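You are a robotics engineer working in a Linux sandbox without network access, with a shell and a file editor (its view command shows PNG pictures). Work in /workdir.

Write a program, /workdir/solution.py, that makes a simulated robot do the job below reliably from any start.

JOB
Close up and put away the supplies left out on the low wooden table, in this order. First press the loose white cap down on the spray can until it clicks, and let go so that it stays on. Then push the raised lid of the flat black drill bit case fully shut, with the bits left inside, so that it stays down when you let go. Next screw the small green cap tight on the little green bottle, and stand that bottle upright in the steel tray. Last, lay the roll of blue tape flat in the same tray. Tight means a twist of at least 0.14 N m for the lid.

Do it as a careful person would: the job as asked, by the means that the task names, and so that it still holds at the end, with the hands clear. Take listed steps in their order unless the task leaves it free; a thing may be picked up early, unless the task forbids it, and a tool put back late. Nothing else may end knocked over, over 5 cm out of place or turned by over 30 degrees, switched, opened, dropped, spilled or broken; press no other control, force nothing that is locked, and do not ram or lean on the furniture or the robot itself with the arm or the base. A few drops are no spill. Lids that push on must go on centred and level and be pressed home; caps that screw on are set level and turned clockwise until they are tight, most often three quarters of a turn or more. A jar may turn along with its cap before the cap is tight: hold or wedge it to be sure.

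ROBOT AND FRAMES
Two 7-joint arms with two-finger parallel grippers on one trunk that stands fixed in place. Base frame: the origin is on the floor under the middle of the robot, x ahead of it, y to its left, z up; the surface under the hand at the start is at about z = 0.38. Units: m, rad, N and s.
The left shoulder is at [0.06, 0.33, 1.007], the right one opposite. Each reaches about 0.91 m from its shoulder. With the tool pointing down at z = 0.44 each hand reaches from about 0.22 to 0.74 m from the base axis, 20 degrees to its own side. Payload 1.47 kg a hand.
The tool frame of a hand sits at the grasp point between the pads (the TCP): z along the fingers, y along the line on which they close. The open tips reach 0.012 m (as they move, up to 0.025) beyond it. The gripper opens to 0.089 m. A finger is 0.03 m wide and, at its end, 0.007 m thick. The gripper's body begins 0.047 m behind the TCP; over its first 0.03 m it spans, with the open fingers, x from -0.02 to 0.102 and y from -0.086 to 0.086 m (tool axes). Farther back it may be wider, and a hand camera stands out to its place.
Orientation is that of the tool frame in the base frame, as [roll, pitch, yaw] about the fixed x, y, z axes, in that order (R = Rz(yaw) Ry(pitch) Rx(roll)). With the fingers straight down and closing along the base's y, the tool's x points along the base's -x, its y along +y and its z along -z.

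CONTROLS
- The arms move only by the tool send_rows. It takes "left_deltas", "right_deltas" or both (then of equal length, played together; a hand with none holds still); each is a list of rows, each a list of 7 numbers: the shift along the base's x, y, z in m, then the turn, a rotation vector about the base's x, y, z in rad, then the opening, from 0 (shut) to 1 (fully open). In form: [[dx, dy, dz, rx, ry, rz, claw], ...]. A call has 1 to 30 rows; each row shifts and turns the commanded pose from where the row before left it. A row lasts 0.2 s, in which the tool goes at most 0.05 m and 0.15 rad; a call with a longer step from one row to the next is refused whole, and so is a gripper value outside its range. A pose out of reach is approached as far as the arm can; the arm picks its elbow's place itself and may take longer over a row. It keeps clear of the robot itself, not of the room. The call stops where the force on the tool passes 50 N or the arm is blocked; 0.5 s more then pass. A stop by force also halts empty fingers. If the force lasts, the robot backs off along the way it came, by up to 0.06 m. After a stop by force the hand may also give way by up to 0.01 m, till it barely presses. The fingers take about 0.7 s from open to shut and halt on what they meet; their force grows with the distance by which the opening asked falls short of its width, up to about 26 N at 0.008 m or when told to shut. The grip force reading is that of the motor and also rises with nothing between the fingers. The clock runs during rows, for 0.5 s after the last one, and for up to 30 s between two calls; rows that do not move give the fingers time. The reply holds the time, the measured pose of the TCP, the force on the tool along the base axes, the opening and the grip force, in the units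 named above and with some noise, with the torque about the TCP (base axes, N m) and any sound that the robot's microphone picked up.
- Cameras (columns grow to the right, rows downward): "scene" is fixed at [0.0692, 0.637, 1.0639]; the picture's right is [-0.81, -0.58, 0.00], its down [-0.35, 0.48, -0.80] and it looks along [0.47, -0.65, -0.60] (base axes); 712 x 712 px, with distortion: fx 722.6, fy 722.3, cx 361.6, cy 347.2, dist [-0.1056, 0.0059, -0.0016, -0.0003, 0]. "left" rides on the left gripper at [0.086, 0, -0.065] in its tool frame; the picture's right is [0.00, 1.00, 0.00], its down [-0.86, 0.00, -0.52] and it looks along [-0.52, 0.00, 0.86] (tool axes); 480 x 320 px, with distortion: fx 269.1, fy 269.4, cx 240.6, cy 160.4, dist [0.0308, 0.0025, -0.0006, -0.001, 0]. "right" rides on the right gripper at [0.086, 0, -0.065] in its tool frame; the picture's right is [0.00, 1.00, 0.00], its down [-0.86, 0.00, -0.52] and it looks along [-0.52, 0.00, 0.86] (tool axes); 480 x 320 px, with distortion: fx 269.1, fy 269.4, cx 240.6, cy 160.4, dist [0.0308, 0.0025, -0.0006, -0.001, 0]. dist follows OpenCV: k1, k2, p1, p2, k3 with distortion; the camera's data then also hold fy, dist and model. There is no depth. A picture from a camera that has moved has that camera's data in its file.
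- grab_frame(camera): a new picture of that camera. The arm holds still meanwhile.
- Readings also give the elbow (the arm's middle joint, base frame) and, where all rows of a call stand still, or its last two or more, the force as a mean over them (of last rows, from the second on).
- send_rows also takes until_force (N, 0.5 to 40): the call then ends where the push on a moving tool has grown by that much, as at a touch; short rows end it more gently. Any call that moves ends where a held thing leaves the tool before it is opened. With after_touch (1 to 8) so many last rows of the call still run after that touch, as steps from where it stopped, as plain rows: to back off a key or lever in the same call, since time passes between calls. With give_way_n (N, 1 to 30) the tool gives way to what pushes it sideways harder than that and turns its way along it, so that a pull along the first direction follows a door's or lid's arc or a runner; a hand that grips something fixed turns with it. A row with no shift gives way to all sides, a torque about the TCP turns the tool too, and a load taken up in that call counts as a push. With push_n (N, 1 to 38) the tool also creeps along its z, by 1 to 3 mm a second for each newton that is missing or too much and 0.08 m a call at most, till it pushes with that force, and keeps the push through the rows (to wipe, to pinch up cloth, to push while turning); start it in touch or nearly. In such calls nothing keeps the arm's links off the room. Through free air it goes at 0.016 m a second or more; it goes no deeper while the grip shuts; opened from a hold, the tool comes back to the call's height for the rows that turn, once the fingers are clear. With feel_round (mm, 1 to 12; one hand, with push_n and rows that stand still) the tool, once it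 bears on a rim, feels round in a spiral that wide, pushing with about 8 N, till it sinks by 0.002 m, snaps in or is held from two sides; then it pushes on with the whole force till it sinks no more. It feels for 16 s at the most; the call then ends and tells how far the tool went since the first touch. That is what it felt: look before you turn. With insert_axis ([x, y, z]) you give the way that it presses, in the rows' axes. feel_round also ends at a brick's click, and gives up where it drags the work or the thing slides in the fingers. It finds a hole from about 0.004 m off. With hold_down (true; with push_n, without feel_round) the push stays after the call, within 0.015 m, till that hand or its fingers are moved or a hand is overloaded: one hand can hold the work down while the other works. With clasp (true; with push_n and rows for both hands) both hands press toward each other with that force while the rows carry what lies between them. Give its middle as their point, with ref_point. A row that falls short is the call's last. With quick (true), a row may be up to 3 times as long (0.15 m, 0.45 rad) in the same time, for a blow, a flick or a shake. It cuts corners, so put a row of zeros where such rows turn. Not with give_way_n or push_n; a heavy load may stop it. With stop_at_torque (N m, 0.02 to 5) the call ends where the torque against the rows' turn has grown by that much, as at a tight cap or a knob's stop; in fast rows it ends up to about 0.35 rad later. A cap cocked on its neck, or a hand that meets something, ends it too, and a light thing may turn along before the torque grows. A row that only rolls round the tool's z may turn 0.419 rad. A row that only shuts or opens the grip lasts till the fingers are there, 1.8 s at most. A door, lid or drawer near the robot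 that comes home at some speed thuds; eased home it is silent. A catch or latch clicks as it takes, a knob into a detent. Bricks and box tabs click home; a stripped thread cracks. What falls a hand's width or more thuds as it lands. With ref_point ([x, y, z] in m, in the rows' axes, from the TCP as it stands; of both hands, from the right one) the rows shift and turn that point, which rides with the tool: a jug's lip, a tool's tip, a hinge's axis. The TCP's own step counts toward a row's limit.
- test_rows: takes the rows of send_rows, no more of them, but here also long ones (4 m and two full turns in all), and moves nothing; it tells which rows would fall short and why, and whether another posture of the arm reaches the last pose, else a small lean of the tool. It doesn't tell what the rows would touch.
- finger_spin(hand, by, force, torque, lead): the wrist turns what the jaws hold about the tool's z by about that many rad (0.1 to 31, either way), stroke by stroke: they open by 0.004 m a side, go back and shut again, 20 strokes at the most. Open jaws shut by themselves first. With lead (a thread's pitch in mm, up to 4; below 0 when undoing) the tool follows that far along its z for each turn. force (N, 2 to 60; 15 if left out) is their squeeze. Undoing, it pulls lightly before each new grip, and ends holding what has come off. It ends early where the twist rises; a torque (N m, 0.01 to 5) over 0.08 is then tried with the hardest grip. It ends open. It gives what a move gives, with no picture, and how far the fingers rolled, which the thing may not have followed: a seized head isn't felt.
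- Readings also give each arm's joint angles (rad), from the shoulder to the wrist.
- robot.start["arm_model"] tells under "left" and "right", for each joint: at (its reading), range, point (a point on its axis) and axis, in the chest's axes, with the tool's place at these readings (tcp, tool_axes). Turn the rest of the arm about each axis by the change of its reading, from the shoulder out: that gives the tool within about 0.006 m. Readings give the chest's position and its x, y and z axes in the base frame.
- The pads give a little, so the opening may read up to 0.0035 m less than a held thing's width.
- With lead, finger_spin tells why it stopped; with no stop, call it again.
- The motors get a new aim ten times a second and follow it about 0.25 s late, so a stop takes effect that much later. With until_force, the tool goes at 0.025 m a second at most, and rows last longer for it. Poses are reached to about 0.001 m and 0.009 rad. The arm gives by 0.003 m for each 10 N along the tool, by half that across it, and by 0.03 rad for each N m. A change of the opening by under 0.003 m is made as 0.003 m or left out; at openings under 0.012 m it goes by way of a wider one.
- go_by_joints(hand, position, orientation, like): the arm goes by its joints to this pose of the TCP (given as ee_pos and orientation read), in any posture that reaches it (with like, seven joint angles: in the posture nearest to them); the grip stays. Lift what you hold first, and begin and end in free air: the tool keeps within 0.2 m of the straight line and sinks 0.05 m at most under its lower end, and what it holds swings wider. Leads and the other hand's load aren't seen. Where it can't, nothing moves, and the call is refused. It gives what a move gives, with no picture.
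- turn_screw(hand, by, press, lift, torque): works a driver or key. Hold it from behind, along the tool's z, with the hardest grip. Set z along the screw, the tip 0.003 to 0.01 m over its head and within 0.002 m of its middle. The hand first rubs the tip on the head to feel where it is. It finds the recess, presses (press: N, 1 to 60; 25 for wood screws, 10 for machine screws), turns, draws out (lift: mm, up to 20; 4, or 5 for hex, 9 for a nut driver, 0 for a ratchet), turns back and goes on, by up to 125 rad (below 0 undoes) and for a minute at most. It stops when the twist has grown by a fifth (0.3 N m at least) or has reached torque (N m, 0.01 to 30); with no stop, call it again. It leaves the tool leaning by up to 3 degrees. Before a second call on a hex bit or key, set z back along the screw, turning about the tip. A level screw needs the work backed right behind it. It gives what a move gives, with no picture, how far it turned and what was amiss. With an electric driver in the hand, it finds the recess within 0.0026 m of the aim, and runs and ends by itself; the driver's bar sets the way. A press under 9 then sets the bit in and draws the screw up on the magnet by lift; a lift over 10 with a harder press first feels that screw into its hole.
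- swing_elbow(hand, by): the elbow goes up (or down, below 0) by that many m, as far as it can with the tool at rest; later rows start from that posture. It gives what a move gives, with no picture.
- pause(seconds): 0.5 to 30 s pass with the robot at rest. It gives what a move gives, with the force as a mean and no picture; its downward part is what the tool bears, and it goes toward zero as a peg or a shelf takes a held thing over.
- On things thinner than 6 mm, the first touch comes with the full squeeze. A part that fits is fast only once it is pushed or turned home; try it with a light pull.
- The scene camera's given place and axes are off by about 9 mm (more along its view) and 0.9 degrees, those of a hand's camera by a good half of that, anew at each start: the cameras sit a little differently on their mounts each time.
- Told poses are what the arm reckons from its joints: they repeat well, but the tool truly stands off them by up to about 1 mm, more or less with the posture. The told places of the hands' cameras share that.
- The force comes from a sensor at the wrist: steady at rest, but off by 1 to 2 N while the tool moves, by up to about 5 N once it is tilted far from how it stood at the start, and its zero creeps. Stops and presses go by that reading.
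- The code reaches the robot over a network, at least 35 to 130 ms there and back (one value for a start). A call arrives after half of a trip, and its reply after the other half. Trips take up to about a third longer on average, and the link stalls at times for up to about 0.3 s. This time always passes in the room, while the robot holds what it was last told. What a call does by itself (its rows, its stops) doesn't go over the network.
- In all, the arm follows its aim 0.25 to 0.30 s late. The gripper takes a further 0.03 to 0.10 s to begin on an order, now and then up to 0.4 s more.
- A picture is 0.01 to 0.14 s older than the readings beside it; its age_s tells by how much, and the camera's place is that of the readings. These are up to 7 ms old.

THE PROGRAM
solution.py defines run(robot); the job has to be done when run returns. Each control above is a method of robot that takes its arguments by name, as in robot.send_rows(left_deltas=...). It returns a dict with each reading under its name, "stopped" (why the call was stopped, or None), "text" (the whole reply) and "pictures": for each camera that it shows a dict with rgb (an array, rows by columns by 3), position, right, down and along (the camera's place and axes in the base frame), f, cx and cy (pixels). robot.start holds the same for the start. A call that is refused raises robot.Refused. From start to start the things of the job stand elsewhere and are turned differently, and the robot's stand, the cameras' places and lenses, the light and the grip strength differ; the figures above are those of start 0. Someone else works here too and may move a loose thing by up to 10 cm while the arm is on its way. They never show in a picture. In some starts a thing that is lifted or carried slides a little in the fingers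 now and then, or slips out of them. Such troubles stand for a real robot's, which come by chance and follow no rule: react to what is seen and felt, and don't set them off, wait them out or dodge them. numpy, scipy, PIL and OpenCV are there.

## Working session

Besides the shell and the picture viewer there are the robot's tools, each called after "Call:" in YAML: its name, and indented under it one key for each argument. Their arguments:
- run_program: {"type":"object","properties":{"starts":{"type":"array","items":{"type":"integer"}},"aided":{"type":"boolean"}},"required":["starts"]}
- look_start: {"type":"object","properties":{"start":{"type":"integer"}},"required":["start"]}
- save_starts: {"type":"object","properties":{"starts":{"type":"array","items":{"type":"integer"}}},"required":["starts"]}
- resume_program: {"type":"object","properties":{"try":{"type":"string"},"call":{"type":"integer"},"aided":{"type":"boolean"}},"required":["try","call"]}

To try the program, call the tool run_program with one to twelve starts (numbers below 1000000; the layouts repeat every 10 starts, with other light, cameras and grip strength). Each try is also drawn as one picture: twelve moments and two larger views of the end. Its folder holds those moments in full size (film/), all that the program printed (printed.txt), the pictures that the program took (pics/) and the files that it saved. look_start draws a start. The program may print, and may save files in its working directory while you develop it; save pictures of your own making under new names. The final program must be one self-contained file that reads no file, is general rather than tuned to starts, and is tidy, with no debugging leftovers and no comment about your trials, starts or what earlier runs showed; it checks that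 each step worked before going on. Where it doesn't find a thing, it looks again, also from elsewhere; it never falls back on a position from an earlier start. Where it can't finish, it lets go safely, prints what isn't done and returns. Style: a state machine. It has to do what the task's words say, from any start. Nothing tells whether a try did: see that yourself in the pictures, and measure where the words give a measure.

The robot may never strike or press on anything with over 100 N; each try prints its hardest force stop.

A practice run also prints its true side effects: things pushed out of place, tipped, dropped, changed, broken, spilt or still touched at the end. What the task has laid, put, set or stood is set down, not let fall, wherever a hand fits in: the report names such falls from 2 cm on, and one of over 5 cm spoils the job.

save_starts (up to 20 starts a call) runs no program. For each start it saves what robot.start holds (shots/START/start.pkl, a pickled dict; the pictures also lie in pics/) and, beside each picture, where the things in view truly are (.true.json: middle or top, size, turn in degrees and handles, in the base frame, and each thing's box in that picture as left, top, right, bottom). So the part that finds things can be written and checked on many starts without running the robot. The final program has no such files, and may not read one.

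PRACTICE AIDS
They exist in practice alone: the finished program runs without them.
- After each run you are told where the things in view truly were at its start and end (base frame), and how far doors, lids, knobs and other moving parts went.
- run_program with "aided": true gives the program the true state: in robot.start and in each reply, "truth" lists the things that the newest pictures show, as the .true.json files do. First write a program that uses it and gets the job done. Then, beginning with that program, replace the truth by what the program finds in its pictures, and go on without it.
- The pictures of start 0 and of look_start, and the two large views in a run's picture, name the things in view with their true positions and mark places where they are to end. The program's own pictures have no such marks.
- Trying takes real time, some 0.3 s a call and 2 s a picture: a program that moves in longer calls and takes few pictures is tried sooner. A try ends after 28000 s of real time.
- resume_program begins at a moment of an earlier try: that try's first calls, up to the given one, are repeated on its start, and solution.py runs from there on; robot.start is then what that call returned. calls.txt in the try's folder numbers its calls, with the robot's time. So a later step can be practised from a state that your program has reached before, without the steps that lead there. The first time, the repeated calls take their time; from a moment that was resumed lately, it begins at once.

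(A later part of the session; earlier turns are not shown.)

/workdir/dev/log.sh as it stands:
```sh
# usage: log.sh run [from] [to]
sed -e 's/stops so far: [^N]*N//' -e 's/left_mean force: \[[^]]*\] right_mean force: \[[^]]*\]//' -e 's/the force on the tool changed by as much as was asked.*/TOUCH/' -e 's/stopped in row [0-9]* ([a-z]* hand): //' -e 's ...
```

Call:
run_program:
  starts: [0,1,2,3,4,6,7,8,9]
  aided: true

```text
start 0: the program ran to its end; ended at 192 s after 149 calls; force stops 0; side effects: none; picture: runs/015_start0/film.png
truly, at the start (base frame, m): spray can middle [0.383, -0.396, 0.469], turned 67.0 degrees; drill bit case lid middle [0.545, 0.01, 0.428], turned to 100.0 degrees (shut 0.0, open 120.0); empty oil bottle middle [0.7, 0.169, 0.444], turned -156.0 degrees; bolt dish top [0.311, 0.009, 0.384], turned -5.0 degrees; insulating tape middle [0.409, 0.137, 0.389], turned -175.0 degrees; lid middle [0.28, -0.17, 0.406], turned -90.0 degrees; lid middle [0.57, 0.25, 0.388], turned -90.0 degrees; parts tray middle [0.311, 0.009, 0.392], turned -5.0 degrees; job sheet middle [0.556, 0.136, 0.381], its own corners [[0.511, 0.214, 0.38], [0.466, 0.119, 0.381], [0.6, 0.057, 0.38], [0.645, 0.152, 0.38]], 100% lying open
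truly, at the end (base frame, m): spray can middle [0.381, -0.395, 0.469], turned 68.0 degrees; drill bit case lid middle [0.545, 0.01, 0.428], turned to 100.0 degrees (shut 0.0, open 120.0); empty oil bottle middle [0.7, 0.169, 0.444], turned -156.0 degrees; bolt dish top [0.311, 0.009, 0.384], turned -5.0 degrees; insulating tape middle [0.409, 0.137, 0.389], turned -175.0 degrees; lid middle [0.381, -0.395, 0.553], turned 5.0 degrees
truly, parts that move: drill bit case lid turns from 0 (shut) to 120 (open) degrees: 100 at the start, 100 to 100 on the way, 100 at the end

start 1: the program ran to its end; ended at 321 s after 230 calls; force stops 0; side effects: none; picture: runs/015_start1/film.png
truly, at the start (base frame, m): spray can middle [0.518, -0.203, 0.469], turned -45.0 degrees; drill bit case lid middle [0.545, 0.01, 0.428], turned to 100.0 degrees (shut 0.0, open 120.0); empty oil bottle middle [0.678, -0.028, 0.444], turned 129.0 degrees; bolt dish top [0.311, -0.003, 0.384], turned 83.0 degrees; insulating tape middle [0.43, 0.12, 0.389], turned -90.0 degrees; lid middle [0.57, 0.25, 0.388], turned -90.0 degrees; job sheet middle [0.556, 0.135, 0.381], its own corners [[0.511, 0.214, 0.38], [0.466, 0.119, 0.381], [0.6, 0.057, 0.38], [0.645, 0.152, 0.38]], 100% lying open; lid middle [0.28, -0.17, 0.406], turned -90.0 degrees; drill bit case middle [0.51, 0.01, 0.39], turned -90.0 degrees; drill bit middle [0.524, 0.01, 0.387], turned -90.0 degrees; drill bit middle [0.51, 0.015, 0.387], turned -90.0 degrees; drill bit middle [0.496, 0.02, 0.387], turned -90.0 degrees; parts tray middle [0.311, -0.003, 0.392], turned 83.0 degrees; box bolt middle [0.265, -0.038, 0.39], turned 48.0 degrees
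truly, at the end (base frame, m): spray can middle [0.519, -0.201, 0.469], turned -45.0 degrees; drill bit case lid middle [0.512, 0.008, 0.403], turned to -0.0 degrees (shut 0.0, open 120.0); empty oil bottle middle [0.315, -0.048, 0.448], turned 138.0 degrees; bolt dish top [0.311, -0.003, 0.384], turned 83.0 degrees; insulating tape middle [0.315, 0.033, 0.393], turned 142.0 degrees; lid middle [0.519, -0.201, 0.553], turned 13.0 degrees; lid middle [0.315, -0.048, 0.508], turned 40.0 degrees
truly, parts that move: drill bit case lid turns from 0 (shut) to 120 (open) degrees: 100 at the start, -0 to 100 on the way, -0 at the end

start 2: the program ran to its end; ended at 172 s after 146 calls; force stops 0; side effects: none; picture: runs/015_start2/film.png
truly, at the start (base frame, m): spray can middle [0.37, -0.26, 0.469], turned -153.0 degrees; drill bit case lid middle [0.595, 0.06, 0.428], turned to 100.0 degrees (shut 0.0, open 120.0); empty oil bottle middle [0.72, 0.187, 0.444], turned -28.0 degrees; bolt dish top [0.405, 0.012, 0.384], turned -177.0 degrees; insulating tape middle [0.432, 0.17, 0.389], turned 88.0 degrees; lid middle [0.33, -0.12, 0.406], turned -90.0 degrees; box bolt middle [0.447, -0.027, 0.39], turned 147.0 degrees; lid middle [0.62, 0.3, 0.388], turned -90.0 degrees; box bolt middle [0.397, -0.03, 0.39], turned 148.0 degrees; job sheet middle [0.606, 0.185, 0.381], its own corners [[0.561, 0.264, 0.38], [0.516, 0.169, 0.381], [0.651, 0.107, 0.38], [0.695, 0.202, 0.38]], 100% lying open; drill bit middle [0.546, 0.07, 0.387], turned -90.0 degrees; parts tray middle [0.405, 0.012, 0.392], turned -177.0 degrees; drill bit middle [0.56, 0.065, 0.387], turned -90.0 degrees; drill bit middle [0.574, 0.06, 0.387], turned -90.0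 degrees; drill bit case middle [0.56, 0.06, 0.39], turned -90.0 degrees
truly, at the end (base frame, m): spray can middle [0.371, -0.259, 0.469], turned -154.0 degrees; drill bit case lid middle [0.595, 0.06, 0.428], turned to 100.0 degrees (shut 0.0, open 120.0); empty oil bottle middle [0.72, 0.187, 0.444], turned -28.0 degrees; bolt dish top [0.405, 0.012, 0.384], turned -177.0 degrees; insulating tape middle [0.432, 0.17, 0.389], turned 88.0 degrees; lid middle [0.371, -0.259, 0.553], turned -92.0 degrees
truly, parts that move: drill bit case lid turns from 0 (shut) to 120 (open) degrees: 100 at the start, 100 to 100 on the way, 100 at the end

start 3: the program ran to its end; ended at 188 s after 150 calls; force stops 0; side effects: none; picture: runs/015_start3/film.png
truly, at the start (base frame, m): spray can middle [0.337, -0.251, 0.469], turned 43.0 degrees; drill bit case lid middle [0.545, 0.11, 0.428], turned to 100.0 degrees (shut 0.0, open 120.0); empty oil bottle middle [0.709, 0.258, 0.444], turned 143.0 degrees; bolt dish top [0.417, -0.084, 0.384], turned -74.0 degrees; insulating tape middle [0.43, 0.22, 0.389], turned -90.0 degrees; box bolt middle [0.459, -0.082, 0.39], turned -109.0 degrees; parts tray middle [0.417, -0.084, 0.392], turned -74.0 degrees; box bolt middle [0.445, -0.034, 0.39], turned -109.0 degrees; drill bit middle [0.496, 0.12, 0.387], turned -90.0 degrees; lid middle [0.28, -0.07, 0.406], turned -90.0 degrees; drill bit middle [0.51, 0.115, 0.387], turned -90.0 degrees; drill bit case middle [0.51, 0.11, 0.39], turned -90.0 degrees; drill bit middle [0.524, 0.11, 0.387], turned -90.0 degrees; job sheet middle [0.556, 0.235, 0.381], its own corners [[0.511, 0.314, 0.38], [0.466, 0.219, 0.381], [0.601, 0.157, 0.38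], [0.645, 0.252, 0.38]], 100% lying open; lid middle [0.57, 0.35, 0.388], turned -90.0 degrees
truly, at the end (base frame, m): spray can middle [0.335, -0.249, 0.469], turned 43.0 degrees; drill bit case lid middle [0.545, 0.11, 0.428], turned to 100.0 degrees (shut 0.0, open 120.0); empty oil bottle middle [0.709, 0.258, 0.444], turned 143.0 degrees; bolt dish top [0.417, -0.084, 0.384], turned -74.0 degrees; insulating tape middle [0.43, 0.22, 0.389], turned -90.0 degrees; lid middle [0.335, -0.249, 0.553], turned -89.0 degrees; parts tray middle [0.417, -0.084, 0.392], turned -74.0 degrees; box bolt middle [0.459, -0.082, 0.39], turned -109.0 degrees; lid middle [0.57, 0.35, 0.388], turned -90.0 degrees; box bolt middle [0.445, -0.034, 0.39], turned -109.0 degrees; job sheet middle [0.556, 0.235, 0.381], its own corners [[0.511, 0.314, 0.38], [0.466, 0.219, 0.381], [0.601, 0.157, 0.38], [0.645, 0.252, 0.38]], 100% lying open
truly, parts that move: drill bit case lid turns from 0 (shut) to 120 (open) degrees: 100 at the start, 100 to 100 on the way, 100 at the end

start 4: the program ran to its end; ended at 198 s after 158 calls; force stops 0; side effects: none; picture: runs/015_start4/film.png
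truly, at the start (base frame, m): spray can middle [0.568, -0.135, 0.469], turned -37.0 degrees; drill bit case lid middle [0.545, 0.06, 0.428], turned to 100.0 degrees (shut 0.0, open 120.0); empty oil bottle middle [0.656, 0.106, 0.444], turned -82.0 degrees; bolt dish top [0.346, 0.022, 0.384], turned -79.0 degrees; insulating tape middle [0.43, 0.17, 0.389], turned -90.0 degrees; lid middle [0.28, -0.12, 0.406], turned -90.0 degrees; box bolt middle [0.388, 0.021, 0.39], turned -114.0 degrees; parts tray middle [0.346, 0.022, 0.392], turned -79.0 degrees; lid middle [0.57, 0.3, 0.388], turned -90.0 degrees; box bolt middle [0.379, 0.07, 0.39], turned -114.0 degrees; job sheet middle [0.556, 0.185, 0.381], its own corners [[0.511, 0.264, 0.38], [0.466, 0.169, 0.381], [0.601, 0.107, 0.38], [0.645, 0.202, 0.38]], 100% lying open; drill bit case middle [0.51, 0.06, 0.39], turned -90.0 degrees; drill bit middle [0.524, 0.06, 0.387], turned -90.0 degrees; drill bit middle [0.51, 0.065, 0.387], turned -90.0 degrees; drill bit middle [0.496, 0.07, 0.387], turned -90.0 degrees
truly, at the end (base frame, m): spray can middle [0.568, -0.136, 0.469], turned -37.0 degrees; drill bit case lid middle [0.511, 0.059, 0.403], turned to -0.0 degrees (shut 0.0, open 120.0); empty oil bottle middle [0.46, -0.034, 0.444], turned -82.0 degrees; bolt dish top [0.346, 0.022, 0.384], turned -79.0 degrees; insulating tape middle [0.43, 0.17, 0.389], turned -90.0 degrees; lid middle [0.568, -0.136, 0.553], turned -18.0 degrees; lid middle [0.57, 0.3, 0.388], turned -90.0 degrees
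truly, parts that move: drill bit case lid turns from 0 (shut) to 120 (open) degrees: 100 at the start, -0 to 100 on the way, -0 at the end

start 6: the program ran to its end; ended at 392 s after 311 calls; force stops 0; side effects: none; picture: runs/015_start6/film.png
truly, at the start (base frame, m): spray can middle [0.498, -0.139, 0.469], turned 89.0 degrees; drill bit case lid middle [0.545, 0.01, 0.428], turned to 100.0 degrees (shut 0.0, open 120.0); empty oil bottle middle [0.685, 0.08, 0.444], turned 95.0 degrees; bolt dish top [0.29, -0.02, 0.384], turned -91.0 degrees; insulating tape middle [0.419, 0.006, 0.389], turned -74.0 degrees; lid middle [0.28, -0.17, 0.406], turned -90.0 degrees; box bolt middle [0.331, -0.03, 0.39], turned -126.0 degrees; lid middle [0.57, 0.25, 0.388], turned -90.0 degrees; drill bit case middle [0.51, 0.01, 0.39], turned -90.0 degrees; box bolt middle [0.332, 0.02, 0.39], turned -126.0 degrees; drill bit middle [0.524, 0.01, 0.387], turned -90.0 degrees; drill bit middle [0.51, 0.015, 0.387], turned -90.0 degrees; parts tray middle [0.29, -0.02, 0.392], turned -91.0 degrees; drill bit middle [0.496, 0.02, 0.387], turned -90.0 degrees; job sheet middle [0.556, 0.135, 0.381], its own corners [[0.511, 0.214, 0.38], [0.466, 0.119, 0.381], [0.6, 0.057, 0.38], [0.645, 0.152, 0.38]], 100% lying open
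truly, at the end (base frame, m): spray can middle [0.497, -0.141, 0.469], turned 89.0 degrees; drill bit case lid middle [0.51, 0.008, 0.403], turned to -0.0 degrees (shut 0.0, open 120.0); empty oil bottle middle [0.282, 0.024, 0.448], turned 177.0 degrees; insulating tape middle [0.29, -0.055, 0.393], turned 167.0 degrees; lid middle [0.497, -0.141, 0.553], turned -83.0 degrees; lid middle [0.282, 0.024, 0.508], turned 111.0 degrees
truly, parts that move: drill bit case lid turns from 0 (shut) to 120 (open) degrees: 100 at the start, -0 to 100 on the way, -0 at the end

start 7: the program ran to its end; ended at 186 s after 151 calls; force stops 0; side effects: none; picture: runs/015_start7/film.png
truly, at the start (base frame, m): spray can middle [0.46, -0.164, 0.469], turned -158.0 degrees; drill bit case lid middle [0.545, 0.11, 0.428], turned to 100.0 degrees (shut 0.0, open 120.0); empty oil bottle middle [0.726, 0.166, 0.444], turned -2.0 degrees; bolt dish top [0.374, 0.085, 0.384], turned 81.0 degrees; insulating tape middle [0.43, 0.22, 0.389], turned -90.0 degrees; lid middle [0.28, -0.07, 0.406], turned -90.0 degrees; lid middle [0.57, 0.35, 0.388], turned -90.0 degrees; job sheet middle [0.556, 0.235, 0.381], its own corners [[0.511, 0.314, 0.38], [0.466, 0.219, 0.381], [0.601, 0.157, 0.38], [0.645, 0.252, 0.38]], 100% lying open; box bolt middle [0.327, 0.051, 0.39], turned 46.0 degrees; parts tray middle [0.374, 0.085, 0.392], turned 81.0 degrees; drill bit middle [0.496, 0.12, 0.387], turned -90.0 degrees; drill bit middle [0.51, 0.115, 0.387], turned -90.0 degrees; drill bit middle [0.524, 0.11, 0.387], turned -90.0 degrees; drill bit case middle [0.51, 0.11, 0.39], turned -90.0 degrees; box bolt middle [0.335, 0.101, 0.39], turned 46.0 degrees
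truly, at the end (base frame, m): spray can middle [0.459, -0.164, 0.469], turned -158.0 degrees; drill bit case lid middle [0.545, 0.11, 0.428], turned to 100.0 degrees (shut 0.0, open 120.0); empty oil bottle middle [0.726, 0.166, 0.444], turned -2.0 degrees; bolt dish top [0.374, 0.085, 0.384], turned 81.0 degrees; insulating tape middle [0.43, 0.22, 0.389], turned -90.0 degrees; lid middle [0.459, -0.164, 0.553], turned 4.0 degrees; lid middle [0.57, 0.35, 0.388], turned -90.0 degrees
truly, parts that move: drill bit case lid turns from 0 (shut) to 120 (open) degrees: 100 at the start, 100 to 100 on the way, 100 at the end

start 8: the program crashed; ended at 12 s after 9 calls; force stops 0; side effects: none; picture: runs/015_start8/film.png
truly, at the start (base frame, m): spray can middle [0.598, -0.285, 0.469], turned -28.0 degrees; drill bit case lid middle [0.545, -0.19, 0.428], turned to 100.0 degrees (shut 0.0, open 120.0); empty oil bottle middle [0.726, -0.116, 0.444], turned 1.0 degrees; bolt dish top [0.361, -0.234, 0.384], turned 147.0 degrees; insulating tape middle [0.395, -0.079, 0.389], turned -22.0 degrees; lid middle [0.28, -0.37, 0.406], turned -90.0 degrees; box bolt middle [0.372, -0.291, 0.39], turned 112.0 degrees; box bolt middle [0.331, -0.263, 0.39], turned 112.0 degrees; parts tray middle [0.361, -0.234, 0.392], turned 147.0 degrees; lid middle [0.57, 0.05, 0.388], turned -90.0 degrees; job sheet middle [0.556, -0.065, 0.381], its own corners [[0.511, 0.014, 0.38], [0.466, -0.081, 0.381], [0.6, -0.143, 0.38], [0.645, -0.048, 0.38]], 100% lying open
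truly, at the end (base frame, m): spray can middle [0.598, -0.285, 0.469], turned -28.0 degrees; drill bit case lid middle [0.545, -0.19, 0.428], turned to 100.0 degrees (shut 0.0, open 120.0); empty oil bottle middle [0.726, -0.116, 0.444], turned 1.0 degrees; bolt dish top [0.361, -0.234, 0.384], turned 147.0 degrees; insulating tape middle [0.395, -0.079, 0.389], turned -22.0 degrees; lid middle [0.28, -0.37, 0.406], turned -90.0 degrees; box bolt middle [0.372, -0.291, 0.39], turned 112.0 degrees; box bolt middle [0.331, -0.263, 0.39], turned 112.0 degrees; parts tray middle [0.361, -0.234, 0.392], turned 147.0 degrees; drill bit case middle [0.51, -0.19, 0.39], turned -90.0 degrees; drill bit middle [0.524, -0.19, 0.387], turned -90.0 degrees; drill bit middle [0.51, -0.185, 0.387], turned -90.0 degrees; drill bit middle [0.496, -0.18, 0.387], turned -90.0 degrees; lid middle [0.57, 0.05, 0.388], turned -90.0 degrees; job sheet middle [0.556, -0.065, 0.381], its own corners [[0.511, 0.014, 0.38], [0.466, -0.081, 0.381], [0.6, -0.143, 0.38], [0.645, -0.048, 0.38]], 100% lying open
truly, parts that move: drill bit case lid turns from 0 (shut) to 120 (open) degrees: 100 at the start, 100 to 100 on the way, 100 at the end
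Traceback (most recent call last):
  File "solution.py", line 1085, in run
    Job(robot).run()
    ~~~~~~~~~~~~~~^^
  File "solution.py", line 538, in run
    state = getattr(self, state.name.lower())()
  File "solution.py", line 1070, in recover
    self.free_hands()
    ~~~~~~~~~~~~~~~^^
  File "solution.py", line 1066, in free_hands
    self.park(arm)
    ~~~~~~~~~^^^^^
  File "solution.py", line 605, in park
    goal = self.room.parking[arm.side]
           ~~~~~~~~~~~~~~~~~^^^^^^^^^^
KeyError: 'left'

start 9: the program ran to its end; ended at 186 s after 152 calls; force stops 0; side effects: none; picture: runs/015_start9/film.png
truly, at the start (base frame, m): spray can middle [0.502, -0.241, 0.469], turned 53.0 degrees; drill bit case lid middle [0.545, 0.01, 0.428], turned to 100.0 degrees (shut 0.0, open 120.0); empty oil bottle middle [0.665, 0.084, 0.444], turned -69.0 degrees; bolt dish top [0.299, -0.017, 0.384], turned -21.0 degrees; insulating tape middle [0.43, 0.12, 0.389], turned -90.0 degrees; lid middle [0.57, 0.25, 0.388], turned -90.0 degrees; job sheet middle [0.556, 0.135, 0.381], its own corners [[0.511, 0.214, 0.38], [0.466, 0.119, 0.381], [0.6, 0.057, 0.38], [0.645, 0.152, 0.38]], 100% lying open; lid middle [0.28, -0.17, 0.406], turned -90.0 degrees; drill bit middle [0.51, 0.015, 0.387], turned -90.0 degrees; drill bit middle [0.496, 0.02, 0.387], turned -90.0 degrees; drill bit middle [0.524, 0.01, 0.387], turned -90.0 degrees; drill bit case middle [0.51, 0.01, 0.39], turned -90.0 degrees
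truly, at the end (base frame, m): spray can middle [0.501, -0.242, 0.469], turned 55.0 degrees; drill bit case lid middle [0.545, 0.01, 0.428], turned to 100.0 degrees (shut 0.0, open 120.0); empty oil bottle middle [0.665, 0.084, 0.444], turned -69.0 degrees; bolt dish top [0.299, -0.017, 0.384], turned -21.0 degrees; insulating tape middle [0.43, 0.12, 0.389], turned -90.0 degrees; lid middle [0.501, -0.242, 0.553], turned 25.0 degrees; seat lock hook middle [0.35, 0.64, 0.724], slid to -0.0 (shut 0.0, open 0.012); lid middle [0.57, 0.25, 0.388], turned -90.0 degrees
truly, parts that move: drill bit case lid turns from 0 (shut) to 120 (open) degrees: 100 at the start, 100 to 100 on the way, 100 at the end; seat lock hook slides from 0 (shut) to 12 (open) mm: -0 at the start, -0 to -0 on the way, -0 at the end
```

```bash
cd /workdir; for k in 0 1 2 3 4 6 7 8 9; do echo "== $k"; grep -n "setback\|not done\|MOVED\|is done\|unseen" runs/015_start$k/log.txt | cut -c1-200; done; sh dev/log.sh 015_start0 26 60
```

```text
== 0
47:  setback: the white cap does not go home
75:  setback: the white cap does not go home
104:  setback: the white cap does not go home
132:  setback: the white cap does not go home
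138:not done: the white cap is not pressed home
139:not done: the drill bit case is not shut
140:not done: the green cap is not tight on the bottle
141:not done: the bottle does not stand in the tray
142:not done: the tape does not lie in the tray
== 1
77:  setback: the right arm did not get through: out of reach
224:the job is done
== 2
46:  setback: the white cap does not go home
74:  setback: the white cap does not go home
102:  setback: the white cap does not go home
129:  setback: the white cap does not go home
135:not done: the white cap is not pressed home
136:not done: the drill bit case is not shut
137:not done: the green cap is not tight on the bottle
138:not done: the bottle does not stand in the tray
139:not done: the tape does not lie in the tray
== 3
48:  setback: the white cap does not go home
77:  setback: the white cap does not go home
105:  setback: the white cap does not go home
133:  setback: the white cap does not go home
140:not done: the white cap is not pressed home
141:not done: the drill bit case is not shut
142:not done: the green cap is not tight on the bottle
143:not done: the bottle does not stand in the tray
144:not done: the tape does not lie in the tray
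== 4
78:  setback: the right arm did not get through: stopped in row 3 (right hand): the arm was blocked; the commanded pose is now the measured one
104:  setback: the right arm did not get through: stopped in row 12 (right hand): the arm was blocked; the commanded pose is now the measured one
125:  setback: the right arm did not get through: out of reach
138:  setback: the right arm did not get through: stopped in row 3 (right hand): the arm was blocked (forearm on something outside); the commanded pose is now the measured one
145:not done: the green cap is not tight on the bottle
146:not done: the bottle does not stand in the tray
147:not done: the tape does not lie in the tray
== 6
78:  setback: the right arm did not get through: out of reach
106:  setback: the right arm did not get through: out of reach
135:  setback: the right arm did not get through: out of reach
299:the job is done
== 7
47:  setback: the white cap does not go home
76:  setback: the white cap does not go home
105:  setback: the white cap does not go home
134:  setback: the white cap does not go home
140:not done: the white cap is not pressed home
141:not done: the drill bit case is not shut
142:not done: the green cap is not tight on the bottle
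143:not done: the bottle does not stand in the tray
144:not done: the tape does not lie in the tray
== 8
7:  setback: the right arm did not get through: out of reach
== 9
49:  setback: the white cap does not go home
78:  setback: the white cap does not go home
107:  setback: the white cap does not go home
136:  setback: the white cap does not go home
142:not done: the white cap is not pressed home
143:not done: the drill bit case is not shut
144:not done: the green cap is not tight on the bottle
145:not done: the bottle does not stand in the tray
146:not done: the tape does not lie in the tray
26 r 46.4 [0.3834,-0.396,0.5648] yaw -1.05 tilt 0.30 F [-1.2,0.5,2.4] Tz -0.02 o 0.0661 q [0.4,1.0,-0.3,2.6,0.1,-0.5,-2.0]
27 r 47.3 [0.3833,-0.3958,0.5648] yaw -1.05 tilt 0.30 F [-2.2,0.9,8.0] Tz -0.02 o 0.0661 q [0.4,1.0,-0.3,2.6,0.1,-0.5,-2.0]
28 r 48.1 [0.3832,-0.3957,0.5647] yaw -1.05 tilt 0.30 F [-2.8,1.4,13.9] Tz -0.01 o 0.0661 q [0.4,1.0,-0.3,2.6,0.1,-0.5,-2.0]
29 r 49.0 [0.384,-0.396,0.5636] yaw -1.05 tilt 0.30 F [-3.0,1.7,16.5] Tz 0.01 o 0.0661 q [0.4,1.0,-0.3,2.6,0.1,-0.5,-2.0]
30 r 50.0 [0.383,-0.3962,0.5683] yaw -1.05 tilt 0.30 F [0.4,-0.4,-4.3] Tz -0.03 o 0.0661 q [0.4,1.0,-0.3,2.6,0.1,-0.5,-2.0]
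31 r 51.3 [0.3832,-0.3962,0.5695] yaw -1.05 tilt 0.30 F [0.3,-0.3,-0.2] Tz -0.02 o 0.0888 q [0.4,1.0,-0.3,2.6,0.1,-0.5,-2.0]
32 r 52.3 [0.3827,-0.3961,0.6396] yaw -1.05 tilt 0.30 F [0.3,0.1,-0.3] Tz -0.04 o 0.0888 q [0.5,0.7,-0.4,2.8,0.1,-0.4,-2.0]
33 press white cap
34 try spray can right cost 0.31 [ 0.381  -0.395   0.6023 -1.05    0.    ]
35 r 53.9 [0.3813,-0.3948,0.6529] yaw -1.05 tilt 0.01 F [-0.5,0.1,0.4] Tz 0.0 o 0.0888 q [-0.2,0.5,-0.0,2.7,-0.2,-0.0,-2.1]
36 r 55.5 [0.3817,-0.3952,0.6532] yaw -1.05 tilt 0.00 F [-0.5,-0.2,-0.2] Tz -0.01 o 0.0 q [-0.2,0.5,-0.0,2.7,-0.2,-0.0,-2.1]
37 r 58.6 [0.3808,-0.3951,0.6028] yaw -1.05 tilt 0.01 F [-0.9,0.1,1.5] Tz 0.01 o 0.0 q [-0.2,0.7,-0.1,2.6,-0.2,-0.1,-2.1] TOUCH
38 r 59.6 [0.3809,-0.395,0.6026] yaw -1.05 tilt 0.00 F [-1.4,0.1,5.6] Tz 0.02 o 0.0 q [-0.2,0.7,-0.1,2.6,-0.2,-0.1,-2.1]
39 r 60.5 [0.3812,-0.3951,0.6025] yaw -1.05 tilt 0.00 F [-2.5,0.2,11.2] Tz 0.02 o 0.0 q [-0.2,0.7,-0.1,2.6,-0.2,-0.1,-2.1]
40 r 61.3 [0.382,-0.3951,0.6026] yaw -1.05 tilt 0.00 F [-3.7,0.4,16.6] Tz 0.02 o 0.0 q [-0.2,0.7,-0.1,2.6,-0.2,-0.1,-2.1]
41 r 62.2 [0.382,-0.3954,0.6025] yaw -1.05 tilt 0.00 F [-4.1,1.4,22.5] Tz 0.01 o 0.0 q [-0.2,0.7,-0.1,2.6,-0.2,-0.1,-2.1]
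42 r 63.0 [0.3824,-0.3955,0.6025] yaw -1.05 tilt 0.00 F [-5.3,1.8,28.0] Tz 0.02 o 0.0 q [-0.2,0.7,-0.1,2.6,-0.2,-0.1,-2.1]
43 r 63.9 [0.3828,-0.3954,0.6027] yaw -1.05 tilt 0.00 F [-6.1,2.0,32.1] Tz 0.01 o 0.0 q [-0.2,0.7,-0.1,2.6,-0.2,-0.1,-2.1]
44 r 64.9 [0.3814,-0.3954,0.6119] yaw -1.05 tilt 0.00 F [0.0,-0.5,-0.2] Tz 0.01 o 0.0 q [-0.2,0.7,-0.1,2.6,-0.2,-0.1,-2.1]
45 r 66.0 [0.3801,-0.3952,0.652] yaw -1.05 tilt 0.00 F [-0.2,0.2,0.3] Tz 0.0 o 0.0 q [-0.2,0.5,-0.0,2.7,-0.3,-0.0,-2.1]
46 r 67.4 [0.3813,-0.3955,0.6523] yaw -1.05 tilt 0.00 F [-0.5,-0.1,0.1] Tz 0.0 o 0.0888 q [-0.2,0.5,-0.0,2.7,-0.3,-0.0,-2.1]
47 setback: the white cap does not go home
48 recover
49 l 69.0 [0.3902,0.4402,0.781] yaw 0.62 tilt 0.00 F [0.0,0.1,-0.5] Tz 0.01 o 0.0888 q [-1.0,-0.0,0.6,2.7,0.0,0.5,-2.9]
50 l 69.9 [0.3902,0.4401,0.781] yaw 0.62 tilt 0.00 F [0.1,0.1,-0.4] Tz 0.0 o 0.0888 q [-1.0,-0.0,0.6,2.7,0.0,0.5,-2.9]
51 r 72.3 [0.3898,-0.3394,0.7794] yaw -0.33 tilt 0.00 F [-0.4,-0.2,-0.2] Tz 0.0 o 0.0888 q [-0.5,-0.1,0.5,2.8,0.1,0.4,-2.9]
52 r 73.2 [0.3902,-0.3394,0.7796] yaw -0.33 tilt 0.00 F [-0.4,0.1,0.0] Tz 0.0 o 0.0888 q [-0.5,-0.1,0.5,2.8,0.1,0.4,-2.9]
53 survey
54 l 75.0 [0.4204,0.2909,0.7613] yaw 0.01 tilt 0.20 F [0.4,-0.1,-0.7] Tz -0.01 o 0.0888 q [-0.7,0.3,0.8,2.4,-0.3,0.7,-2.8]
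55 l 78.4 [0.4014,0.2311,0.7022] yaw 1.40 tilt 0.26 F [0.1,0.4,-0.5] Tz 0.0 o 0.0888 q [-0.5,0.4,0.6,2.6,0.1,0.2,-1.8]
56 l 81.8 [0.401,0.2911,0.7824] yaw -0.00 tilt 0.00 F [-0.3,0.1,-0.2] Tz 0.01 o 0.0888 q [-0.7,-0.0,0.8,2.7,0.1,0.5,-3.1]
57 r 83.2 [0.4203,-0.1988,0.7594] yaw 0.00 tilt 0.20 F [-0.3,0.4,-0.8] Tz 0.02 o 0.0888 q [-0.3,0.3,0.6,2.4,-0.2,0.7,-2.7]
58 r 86.6 [0.4,-0.1389,0.6999] yaw -1.40 tilt 0.25 F [-0.9,0.5,0.0] Tz -0.02 o 0.0888 q [-0.1,0.4,0.5,2.6,0.3,0.2,-1.6]
59 r 90.0 [0.4005,-0.1991,0.7808] yaw -0.00 tilt 0.00 F [-0.4,0.2,-0.5] Tz 0.01 o 0.0888 q [-0.2,0.0,0.6,2.6,-0.1,0.5,-2.7]
60 press white cap
```

```bash
cd /workdir; sh dev/log.sh 015_start0 17 26; for k in 1 2 3 4 6 7 9; do echo "== $k"; sh dev/log.sh 015_start$k | sed -n '/^[0-9]* fit white cap/,/press white\|shut case/p' | grep -A12 TOUCH | head -8 | cut -c1-175 | sed 's/q \[[^]]*\]//'; done; grep -n "snap" runs/015_start*/calls.txt | head -3
```

```text
17 fit white cap
18 in hand white cap change [ 0.0004 -0.0001  0.0011] tilt 0
19 try spray can right cost 0.67 [ 0.383 -0.396  0.565 -1.05   0.3  ]
20 r 38.1 [0.2792,-0.1699,0.6233] yaw -2.71 tilt 0.30 F [-0.7,0.4,-0.1] Tz 0.02 o 0.0588 q [1.2,0.7,-0.4,2.5,0.9,0.5,-0.5]
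21 r 41.8 [0.3834,-0.3956,0.6243] yaw -1.05 tilt 0.30 F [0.0,0.1,0.0] Tz -0.02 o 0.0588 q [0.4,0.7,-0.4,2.7,0.1,-0.4,-2.0]
22 truth white cap [0.383,-0.396,0.611] tilt 0
23 in hand white cap change [ 0.0002 -0.0004  0.0008] tilt 0
24 r 42.9 [0.3833,-0.3962,0.605] yaw -1.05 tilt 0.30 F [0.4,-0.3,-0.3] Tz -0.03 o 0.0636 q [0.4,0.8,-0.4,2.7,0.1,-0.4,-2.0]
25 r 45.5 [0.3834,-0.3961,0.5649] yaw -1.05 tilt 0.30 F [-0.5,0.3,-1.9] Tz -0.01 o 0.0661 q [0.4,1.0,-0.3,2.6,0.1,-0.5,-2.0] heard: snap TOUCH
26 r 46.4 [0.3834,-0.396,0.5648] yaw -1.05 tilt 0.30 F [-1.2,0.5,2.4] Tz -0.02 o 0.0661 q [0.4,1.0,-0.3,2.6,0.1,-0.5,-2.0]
== 1
25 r 44.8 [0.5186,-0.2009,0.5668] yaw -0.90 tilt 0.30 F [-0.8,-0.6,0.5] Tz 0.01 o 0.066  TOUCH
26 r 45.6 [0.5195,-0.2006,0.5669] yaw -0.90 tilt 0.30 F [-2.1,-1.2,5.1] Tz 0.01 o 0.066 
27 r 46.5 [0.5201,-0.2,0.5667] yaw -0.90 tilt 0.31 F [-2.9,-1.6,9.3] Tz 0.0 o 0.066 
28 r 47.3 [0.5197,-0.2004,0.5657] yaw -0.90 tilt 0.30 F [-3.8,-1.9,11.5] Tz 0.02 o 0.066  heard: snap
29 r 48.4 [0.5189,-0.2007,0.5672] yaw -0.90 tilt 0.30 F [0.0,0.0,-4.4] Tz 0.0 o 0.066 
30 r 49.4 [0.519,-0.2008,0.5693] yaw -0.90 tilt 0.30 F [0.0,0.1,0.0] Tz 0.0 o 0.0888 
31 r 50.6 [0.5185,-0.2007,0.6389] yaw -0.90 tilt 0.30 F [-0.1,-0.1,-0.1] Tz 0.01 o 0.0888 
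32 shut case
== 2
24 r 38.0 [0.3696,-0.26,0.564] yaw -1.80 tilt 0.00 F [-0.1,-0.2,-2.2] Tz 0.0 o 0.0648  heard: snap TOUCH
25 r 38.8 [0.3702,-0.2594,0.5639] yaw -1.80 tilt 0.00 F [-0.5,0.0,2.2] Tz 0.0 o 0.0648 
26 r 39.6 [0.3702,-0.2595,0.5639] yaw -1.80 tilt 0.00 F [-2.1,0.9,8.3] Tz -0.02 o 0.0648 
27 r 40.4 [0.3703,-0.2594,0.5639] yaw -1.80 tilt 0.00 F [-2.8,-0.7,14.3] Tz 0.02 o 0.0648 
28 r 41.1 [0.3704,-0.2595,0.5638] yaw -1.80 tilt 0.00 F [-4.2,0.2,19.5] Tz 0.02 o 0.0648 
29 r 42.1 [0.3702,-0.2598,0.5699] yaw -1.80 tilt 0.00 F [-0.2,-0.2,-4.1] Tz 0.0 o 0.0648 
30 r 43.1 [0.37,-0.26,0.5714] yaw -1.80 tilt 0.00 F [-0.1,-0.1,-0.1] Tz 0.0 o 0.0889 
31 r 44.1 [0.3697,-0.2606,0.6417] yaw -1.80 tilt 0.00 F [-0.3,0.2,0.1] Tz 0.0 o 0.0889 
== 3
26 r 44.1 [0.3378,-0.2507,0.5649] yaw -2.85 tilt 0.15 F [0.6,-0.3,-1.1] Tz -0.01 o 0.0657  heard: snap TOUCH
27 r 44.9 [0.338,-0.2507,0.5649] yaw -2.85 tilt 0.15 F [-0.1,-0.6,2.8] Tz -0.01 o 0.0657 
28 r 45.7 [0.338,-0.2506,0.5649] yaw -2.85 tilt 0.15 F [-0.4,-1.8,9.1] Tz 0.0 o 0.0657 
29 r 46.5 [0.338,-0.2505,0.5648] yaw -2.85 tilt 0.15 F [-1.5,-2.2,15.0] Tz 0.0 o 0.0657 
30 r 47.3 [0.3382,-0.2505,0.5646] yaw -2.85 tilt 0.15 F [-2.3,-2.7,20.6] Tz -0.08 o 0.0657 
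31 r 48.4 [0.3368,-0.2505,0.5704] yaw -2.85 tilt 0.15 F [0.2,0.1,-4.1] Tz -0.02 o 0.0657 
32 r 49.6 [0.3377,-0.2504,0.5723] yaw -2.85 tilt 0.15 F [0.1,-0.1,-0.2] Tz -0.02 o 0.0883 
33 r 50.8 [0.3374,-0.2503,0.642] yaw -2.85 tilt 0.15 F [0.3,-0.1,-0.1] Tz -0.03 o 0.0883 
== 4
24 r 42.9 [0.5722,-0.1411,0.5588] yaw -0.90 tilt 0.30 F [-0.9,-0.5,0.9] Tz 0.04 o 0.0649  TOUCH
25 r 43.7 [0.5724,-0.1409,0.5586] yaw -0.90 tilt 0.30 F [-1.9,-0.9,4.1] Tz 0.05 o 0.0649 
26 r 44.6 [0.5727,-0.1409,0.5585] yaw -0.90 tilt 0.30 F [-3.0,-1.0,8.0] Tz 0.05 o 0.0649 
27 r 45.4 [0.5741,-0.1402,0.5584] yaw -0.90 tilt 0.30 F [-3.4,-1.0,11.4] Tz 0.04 o 0.0649 
28 r 46.3 [0.5736,-0.1407,0.5575] yaw -0.90 tilt 0.30 F [-5.4,-2.4,15.2] Tz 0.06 o 0.0649  heard: snap
29 r 47.3 [0.5719,-0.1415,0.5595] yaw -0.90 tilt 0.30 F [-0.4,0.2,-4.4] Tz 0.03 o 0.0649 
30 r 48.6 [0.5721,-0.1416,0.5617] yaw -0.90 tilt 0.30 F [-0.4,0.3,-0.3] Tz 0.02 o 0.0887 
31 r 49.8 [0.5715,-0.1419,0.6318] yaw -0.90 tilt 0.30 F [-0.1,-0.5,-0.6] Tz 0.03 o 0.0887 
== 6
24 r 40.1 [0.4986,-0.1421,0.5619] yaw -1.65 tilt 0.15 F [-0.6,-0.3,2.0] Tz 0.01 o 0.0648  TOUCH
25 r 40.9 [0.499,-0.1417,0.5615] yaw -1.65 tilt 0.15 F [-1.0,-0.7,4.1] Tz 0.01 o 0.0648 
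26 r 41.7 [0.499,-0.1416,0.5613] yaw -1.65 tilt 0.15 F [-1.9,-1.1,8.8] Tz 0.02 o 0.0648 
27 r 42.5 [0.4993,-0.1414,0.5609] yaw -1.65 tilt 0.15 F [-2.6,-1.5,10.5] Tz 0.02 o 0.0648 
28 r 43.4 [0.4992,-0.1412,0.5602] yaw -1.65 tilt 0.15 F [-3.5,-2.0,15.2] Tz 0.05 o 0.0648  heard: snap
29 r 44.4 [0.4976,-0.1422,0.5618] yaw -1.65 tilt 0.15 F [-0.1,0.1,-4.3] Tz 0.01 o 0.0648 
30 r 45.4 [0.4984,-0.1424,0.5643] yaw -1.65 tilt 0.15 F [0.0,0.2,-0.1] Tz 0.0 o 0.0889 
31 r 46.6 [0.4986,-0.1426,0.634] yaw -1.65 tilt 0.15 F [0.0,0.2,0.0] Tz 0.0 o 0.0889 
== 7
24 r 43.8 [0.4601,-0.1636,0.5653] yaw -1.05 tilt 0.15 F [-0.7,-0.3,-1.5] Tz 0.01 o 0.066  heard: snap TOUCH
25 r 44.6 [0.4603,-0.1634,0.5653] yaw -1.05 tilt 0.15 F [-1.7,-0.7,2.7] Tz 0.0 o 0.066 
26 r 45.4 [0.4604,-0.1633,0.5653] yaw -1.05 tilt 0.15 F [-2.7,-1.4,7.9] Tz 0.01 o 0.066 
27 r 46.2 [0.4605,-0.1632,0.5656] yaw -1.05 tilt 0.15 F [-3.8,-1.8,13.0] Tz 0.01 o 0.066 
28 r 47.0 [0.4618,-0.1627,0.5654] yaw -1.05 tilt 0.15 F [-4.3,-2.0,17.0] Tz 0.03 o 0.066 
29 r 48.0 [0.4602,-0.1635,0.5702] yaw -1.05 tilt 0.15 F [0.1,-0.1,-4.2] Tz 0.0 o 0.066 
30 r 49.0 [0.4603,-0.1636,0.5722] yaw -1.05 tilt 0.15 F [-0.2,-0.1,-0.1] Tz 0.0 o 0.0888 
31 r 50.1 [0.4604,-0.1638,0.642] yaw -1.05 tilt 0.15 F [-0.2,-0.1,-0.2] Tz 0.01 o 0.0888 
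== 9
25 r 44.4 [0.5028,-0.2418,0.5648] yaw -0.90 tilt 0.30 F [-0.5,0.7,-0.9] Tz 0.01 o 0.0655  heard: snap TOUCH
26 r 45.2 [0.5029,-0.2415,0.5648] yaw -0.90 tilt 0.30 F [-1.6,0.6,2.7] Tz 0.0 o 0.0655 
27 r 46.0 [0.5031,-0.2413,0.5648] yaw -0.90 tilt 0.30 F [-3.0,-0.3,8.1] Tz 0.01 o 0.0655 
28 r 46.8 [0.5034,-0.2414,0.5651] yaw -0.90 tilt 0.30 F [-4.0,-0.7,13.0] Tz 0.0 o 0.0655 
29 r 47.6 [0.5035,-0.2415,0.5651] yaw -0.90 tilt 0.30 F [-5.3,-0.8,17.6] Tz 0.01 o 0.0655 
30 r 48.7 [0.5028,-0.2418,0.5695] yaw -0.90 tilt 0.30 F [-0.8,0.3,-3.8] Tz 0.02 o 0.0655 
31 r 49.7 [0.503,-0.242,0.5717] yaw -0.90 tilt 0.30 F [-0.8,0.6,0.2] Tz 0.0 o 0.0885 
32 r 50.9 [0.503,-0.2421,0.6415] yaw -0.90 tilt 0.30 F [-0.6,0.7,-0.1] Tz -0.01 o 0.0885 
```

```bash
cd /workdir; sh dev/log.sh 015_start8 1 8; echo; sh dev/log.sh 015_start1 62 80; echo;  sh dev/log.sh 015_start4 68 80; sh dev/log.sh 015_start4 100 104;  sh dev/log.sh 015_start4 120 138
```

```text
1 survey
2 l 1.0 [0.4207,0.0256,0.7602] yaw 0.00 tilt 0.20 F [-0.3,-0.1,0.4] Tz 0.0 o 0.0888 q [0.2,0.5,0.5,2.1,-0.2,0.8,-2.4]
3 l 4.3 [0.4006,-0.0339,0.7003] yaw 1.40 tilt 0.25 F [-0.1,0.2,0.1] Tz 0.01 o 0.0888 q [0.5,0.6,0.3,2.2,0.2,0.2,-1.2]
4 l 7.6 [0.4004,0.0257,0.7811] yaw -0.00 tilt 0.00 F [-0.1,0.0,-0.1] Tz 0.0 o 0.0888 q [0.3,0.3,0.4,2.3,-0.2,0.6,-2.2]
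5 r 8.6 [0.421,-0.4257,0.7604] yaw -0.00 tilt 0.20 F [0.6,-0.3,-0.2] Tz 0.01 o 0.0888 q [0.2,0.2,-0.4,2.4,0.1,0.7,2.8]
6 r 11.5 [0.4065,-0.3759,0.713] yaw -1.12 tilt 0.24 F [0.4,-0.3,0.0] Tz 0.02 o 0.0888 q [1.2,1.3,-1.4,2.4,1.5,1.5,3.1] right hand out of reach,approached as far as the arm can: row 11 (row 11: joint 7 at its end 
7 setback: the right arm did not get through: out of reach
8 recover

62 r 97.2 [0.434,-0.0609,0.5739] yaw -0.30 tilt 0.45 F [-0.2,-0.1,-0.2] Tz 0.02 o 0.0221 q [0.6,0.9,0.1,2.0,-1.8,0.5,-0.5]
63 r 98.2 [0.4337,-0.0608,0.5441] yaw -0.30 tilt 0.45 F [-0.3,-0.2,0.0] Tz 0.03 o 0.0221 q [0.6,1.0,0.1,2.0,-1.8,0.5,-0.4]
64 truth bottle [0.44,-0.064,0.473] tilt 1
65 in hand bottle change [ 0.0006 -0.0008 -0.0003] tilt 1
66 r 99.2 [0.4334,-0.0609,0.5433] yaw -0.31 tilt 0.45 F [-0.4,-0.2,-0.2] Tz 0.04 o 0.0221 q [0.6,1.0,0.1,2.0,-1.8,0.5,-0.4]
67 r 101.4 [0.4337,-0.0612,0.5155] yaw -0.30 tilt 0.45 F [-0.3,0.1,1.0] Tz 0.01 o 0.0221 q [0.6,1.1,0.1,1.9,-1.9,0.5,-0.4] TOUCH
68 r 102.5 [0.4337,-0.0612,0.5154] yaw -0.31 tilt 0.45 F [-0.2,0.0,0.0] Tz 0.02 o 0.0391 q [0.6,1.1,0.1,1.9,-1.9,0.5,-0.4]
69 r 103.6 [0.433,-0.0615,0.5853] yaw -0.30 tilt 0.45 F [-0.6,0.1,0.1] Tz 0.01 o 0.0391 q [0.5,0.9,0.1,2.1,-1.8,0.5,-0.5]
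70 r 104.8 [0.4334,-0.0613,0.5851] yaw -0.30 tilt 0.45 F [-0.1,0.2,0.0] Tz 0.0 o 0.0888 q [0.5,0.9,0.1,2.1,-1.8,0.5,-0.5]
71 hold bottle
72 r 106.3 [0.4336,-0.0613,0.6398] yaw -0.30 tilt 0.45 F [-0.4,0.1,-0.1] Tz 0.02 o 0.0888 q [0.5,0.7,0.1,2.2,-1.6,0.4,-0.7]
73 r 109.3 [0.3917,-0.3403,0.7799] yaw -0.33 tilt 0.00 F [-0.2,-0.1,-0.2] Tz 0.01 o 0.0888 q [-0.5,-0.1,0.5,2.7,0.0,0.4,-2.9]
74 hold [ 0.439 -0.065  0.38   0.75   0.96 ] cost 1.27
75 r 113.5 [0.4104,-0.0929,0.6438] yaw 0.75 tilt 0.51 F [-0.3,0.0,-0.1] Tz 0.01 o 0.0888 q [-0.2,0.8,0.6,2.3,-2.8,0.3,-0.9]
76 r 116.2 [0.4104,-0.0926,0.5506] yaw 0.75 tilt 0.76 F [-0.4,-0.1,-0.1] Tz 0.0 o 0.0888 q [-1.3,2.0,0.7,2.2,-3.1,0.7,-2.3] right hand out of reach,approached as far as the arm can: row 3 (row 3: the arm would mee
77 setback: the right arm did not get through: out of reach
78 recover
79 l 117.1 [0.39,0.3602,0.7795] yaw 0.39 tilt 0.01 F [0.3,-0.5,-0.2] Tz 0.01 o 0.0888 q [-1.0,-0.1,0.9,2.7,0.2,0.4,-3.0]
80 r 118.0 [0.4104,-0.0927,0.5506] yaw 0.75 tilt 0.76 F [-0.5,-0.1,-0.1] Tz -0.01 o 0.0888 q [-1.3,2.0,0.7,2.2,-3.1,0.7,-2.3]

68 l 98.2 [0.4583,-0.0357,0.5157] yaw 0.15 tilt 0.15 F [0.5,0.0,0.3] Tz 0.0 o 0.0224 q [0.5,1.2,0.2,1.6,-1.0,0.3,-1.4] TOUCH
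69 l 99.2 [0.4567,-0.036,0.5156] yaw 0.15 tilt 0.15 F [0.2,-0.2,0.0] Tz 0.0 o 0.0343 q [0.5,1.2,0.2,1.6,-1.0,0.3,-1.4]
70 l 100.4 [0.4572,-0.0361,0.5849] yaw 0.15 tilt 0.15 F [0.5,0.2,-0.1] Tz -0.01 o 0.0343 q [0.5,1.0,0.3,1.8,-1.0,0.4,-1.5]
71 l 101.7 [0.4572,-0.0363,0.5849] yaw 0.15 tilt 0.15 F [0.4,0.0,-0.2] Tz -0.01 o 0.0887 q [0.5,1.0,0.3,1.8,-1.0,0.4,-1.5]
72 hold bottle
73 l 103.0 [0.4566,-0.0357,0.6395] yaw 0.15 tilt 0.15 F [0.0,0.1,-0.2] Tz 0.0 o 0.0887 q [0.4,0.9,0.4,1.9,-0.9,0.5,-1.5]
74 l 106.0 [0.3898,0.3807,0.7805] yaw 0.45 tilt 0.00 F [-0.1,0.3,0.1] Tz 0.01 o 0.0887 q [-0.8,-0.1,0.7,2.7,0.1,0.5,-2.9]
75 hold [ 0.46  -0.034  0.38   0.75   0.96 ] cost 1.16
76 r 108.7 [0.431,-0.0612,0.6447] yaw 0.75 tilt 0.52 F [-0.2,0.4,-0.1] Tz -0.03 o 0.0887 q [-0.1,0.8,0.6,2.2,-2.6,0.3,-1.1]
77 r 110.2 [0.4227,-0.063,0.5584] yaw 0.77 tilt 0.71 F [-0.3,0.3,-0.2] Tz -0.04 o 0.0887 q [-0.6,1.4,0.7,2.2,-3.1,0.6,-1.3] right hand out of reach,approached as far as the arm can: row 3 (row 3: joint 2,5 at its 
78 setback: the right arm did not get through: the arm was blocked; the commanded pose is now the measured one
79 recover
80 l 111.0 [0.3897,0.3807,0.7803] yaw 0.45 tilt 0.00 F [0.0,0.1,-0.1] Tz -0.01 o 0.0887 q [-0.8,-0.1,0.7,2.7,0.1,0.5,-2.9] the right forearm leant on something,up to 11 N
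100 hold [ 0.46  -0.034  0.38   0.75   0.96 ] cost 1.16
101 test: right hand would fall short: row 2,3,4,5,6,7,8,9,10,11,12 (row 2: joint 5 at its end (1 is at the shoulder); short by 0.011 m and 0.035 rad; another posture of 
102 hold [ 0.46  -0.034  0.38   1.05   0.96 ] cost 1.95
103 r 140.8 [0.4379,-0.0825,0.6542] yaw 0.97 tilt 0.47 F [0.0,0.3,-0.1] Tz -0.01 o 0.0887 q [-0.4,0.9,0.7,2.2,-2.3,0.2,-1.8] the right forearm leant on something,up to 16 N the arm was blocked; the commanded pose i
104 setback: the right arm did not get through: the arm was blocked; the commanded pose is now the measured one
120 hold [ 0.46  -0.034  0.38   0.75   0.96 ] cost 1.16
121 hold bottle
122 hold [ 0.46  -0.034  0.38   0.75   0.96 ] cost 1.16
123 r 170.0 [0.4303,-0.0617,0.6449] yaw 0.75 tilt 0.51 F [-0.5,0.1,-0.3] Tz -0.03 o 0.0887 q [-0.2,0.9,0.6,2.2,-2.6,0.3,-1.2]
124 r 171.8 [0.4305,-0.0624,0.5455] yaw 0.75 tilt 0.78 F [-0.1,-0.1,-0.4] Tz 0.0 o 0.0887 q [-1.1,2.0,0.8,2.1,-3.1,0.7,-2.1] right hand out of reach,approached as far as the arm can: row 3 (row 3: joint 5 at its en
125 setback: the right arm did not get through: out of reach
126 recover
127 l 172.7 [0.3924,0.38,0.7816] yaw 0.45 tilt 0.01 F [0.2,0.3,-0.1] Tz 0.0 o 0.0887 q [-0.6,-0.0,0.5,2.7,0.1,0.5,-2.9]
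128 r 173.6 [0.4303,-0.0617,0.5451] yaw 0.75 tilt 0.78 F [0.0,-0.1,-0.2] Tz 0.01 o 0.0887 q [-1.1,2.0,0.8,2.1,-3.1,0.7,-2.2]
129 r 174.9 [0.4305,-0.0603,0.6447] yaw 0.75 tilt 0.51 F [-0.2,-0.3,-0.7] Tz 0.0 o 0.0887 q [-0.9,1.6,1.1,2.4,-2.4,0.9,-2.1]
130 l 176.6 [0.3914,0.3806,0.7817] yaw 0.45 tilt 0.01 F [0.2,0.0,-0.1] Tz 0.0 o 0.0887 q [-0.6,-0.1,0.5,2.7,0.1,0.5,-2.9]
131 r 179.2 [0.3902,-0.2797,0.7798] yaw -0.15 tilt 0.01 F [0.0,-0.3,-0.4] Tz 0.01 o 0.0887 q [-1.5,1.4,1.6,2.6,-1.4,1.4,-1.9]
132 r 180.1 [0.3903,-0.2793,0.7799] yaw -0.15 tilt 0.01 F [-0.1,0.0,-0.1] Tz 0.01 o 0.0887 q [-1.5,1.4,1.6,2.6,-1.4,1.4,-1.9]
133 survey
134 l 181.7 [0.4214,0.2449,0.7617] yaw 0.00 tilt 0.20 F [0.0,0.1,-0.2] Tz -0.01 o 0.0887 q [-0.4,0.3,0.6,2.4,-0.2,0.7,-2.8]
135 l 185.1 [0.4015,0.1848,0.7019] yaw 1.40 tilt 0.25 F [-0.2,0.1,0.1] Tz 0.0 o 0.0887 q [-0.2,0.4,0.5,2.6,0.3,0.2,-1.8]
136 l 188.5 [0.4018,0.2454,0.7825] yaw -0.00 tilt 0.00 F [-0.1,0.1,0.0] Tz 0.0 o 0.0887 q [-0.3,0.0,0.6,2.7,0.0,0.5,-2.9]
137 r 189.8 [0.4075,-0.2171,0.7683] yaw -0.06 tilt 0.12 F [-0.3,-0.3,0.1] Tz 0.01 o 0.0887 q [-1.2,1.4,1.5,2.4,-1.3,1.4,-1.9] the right forearm leant on something,up to 53 N the arm was blocked (forearm on somethin
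138 setback: the right arm did not get through: the arm was blocked (forearm on something outside); the commanded pose is now the measured one
```

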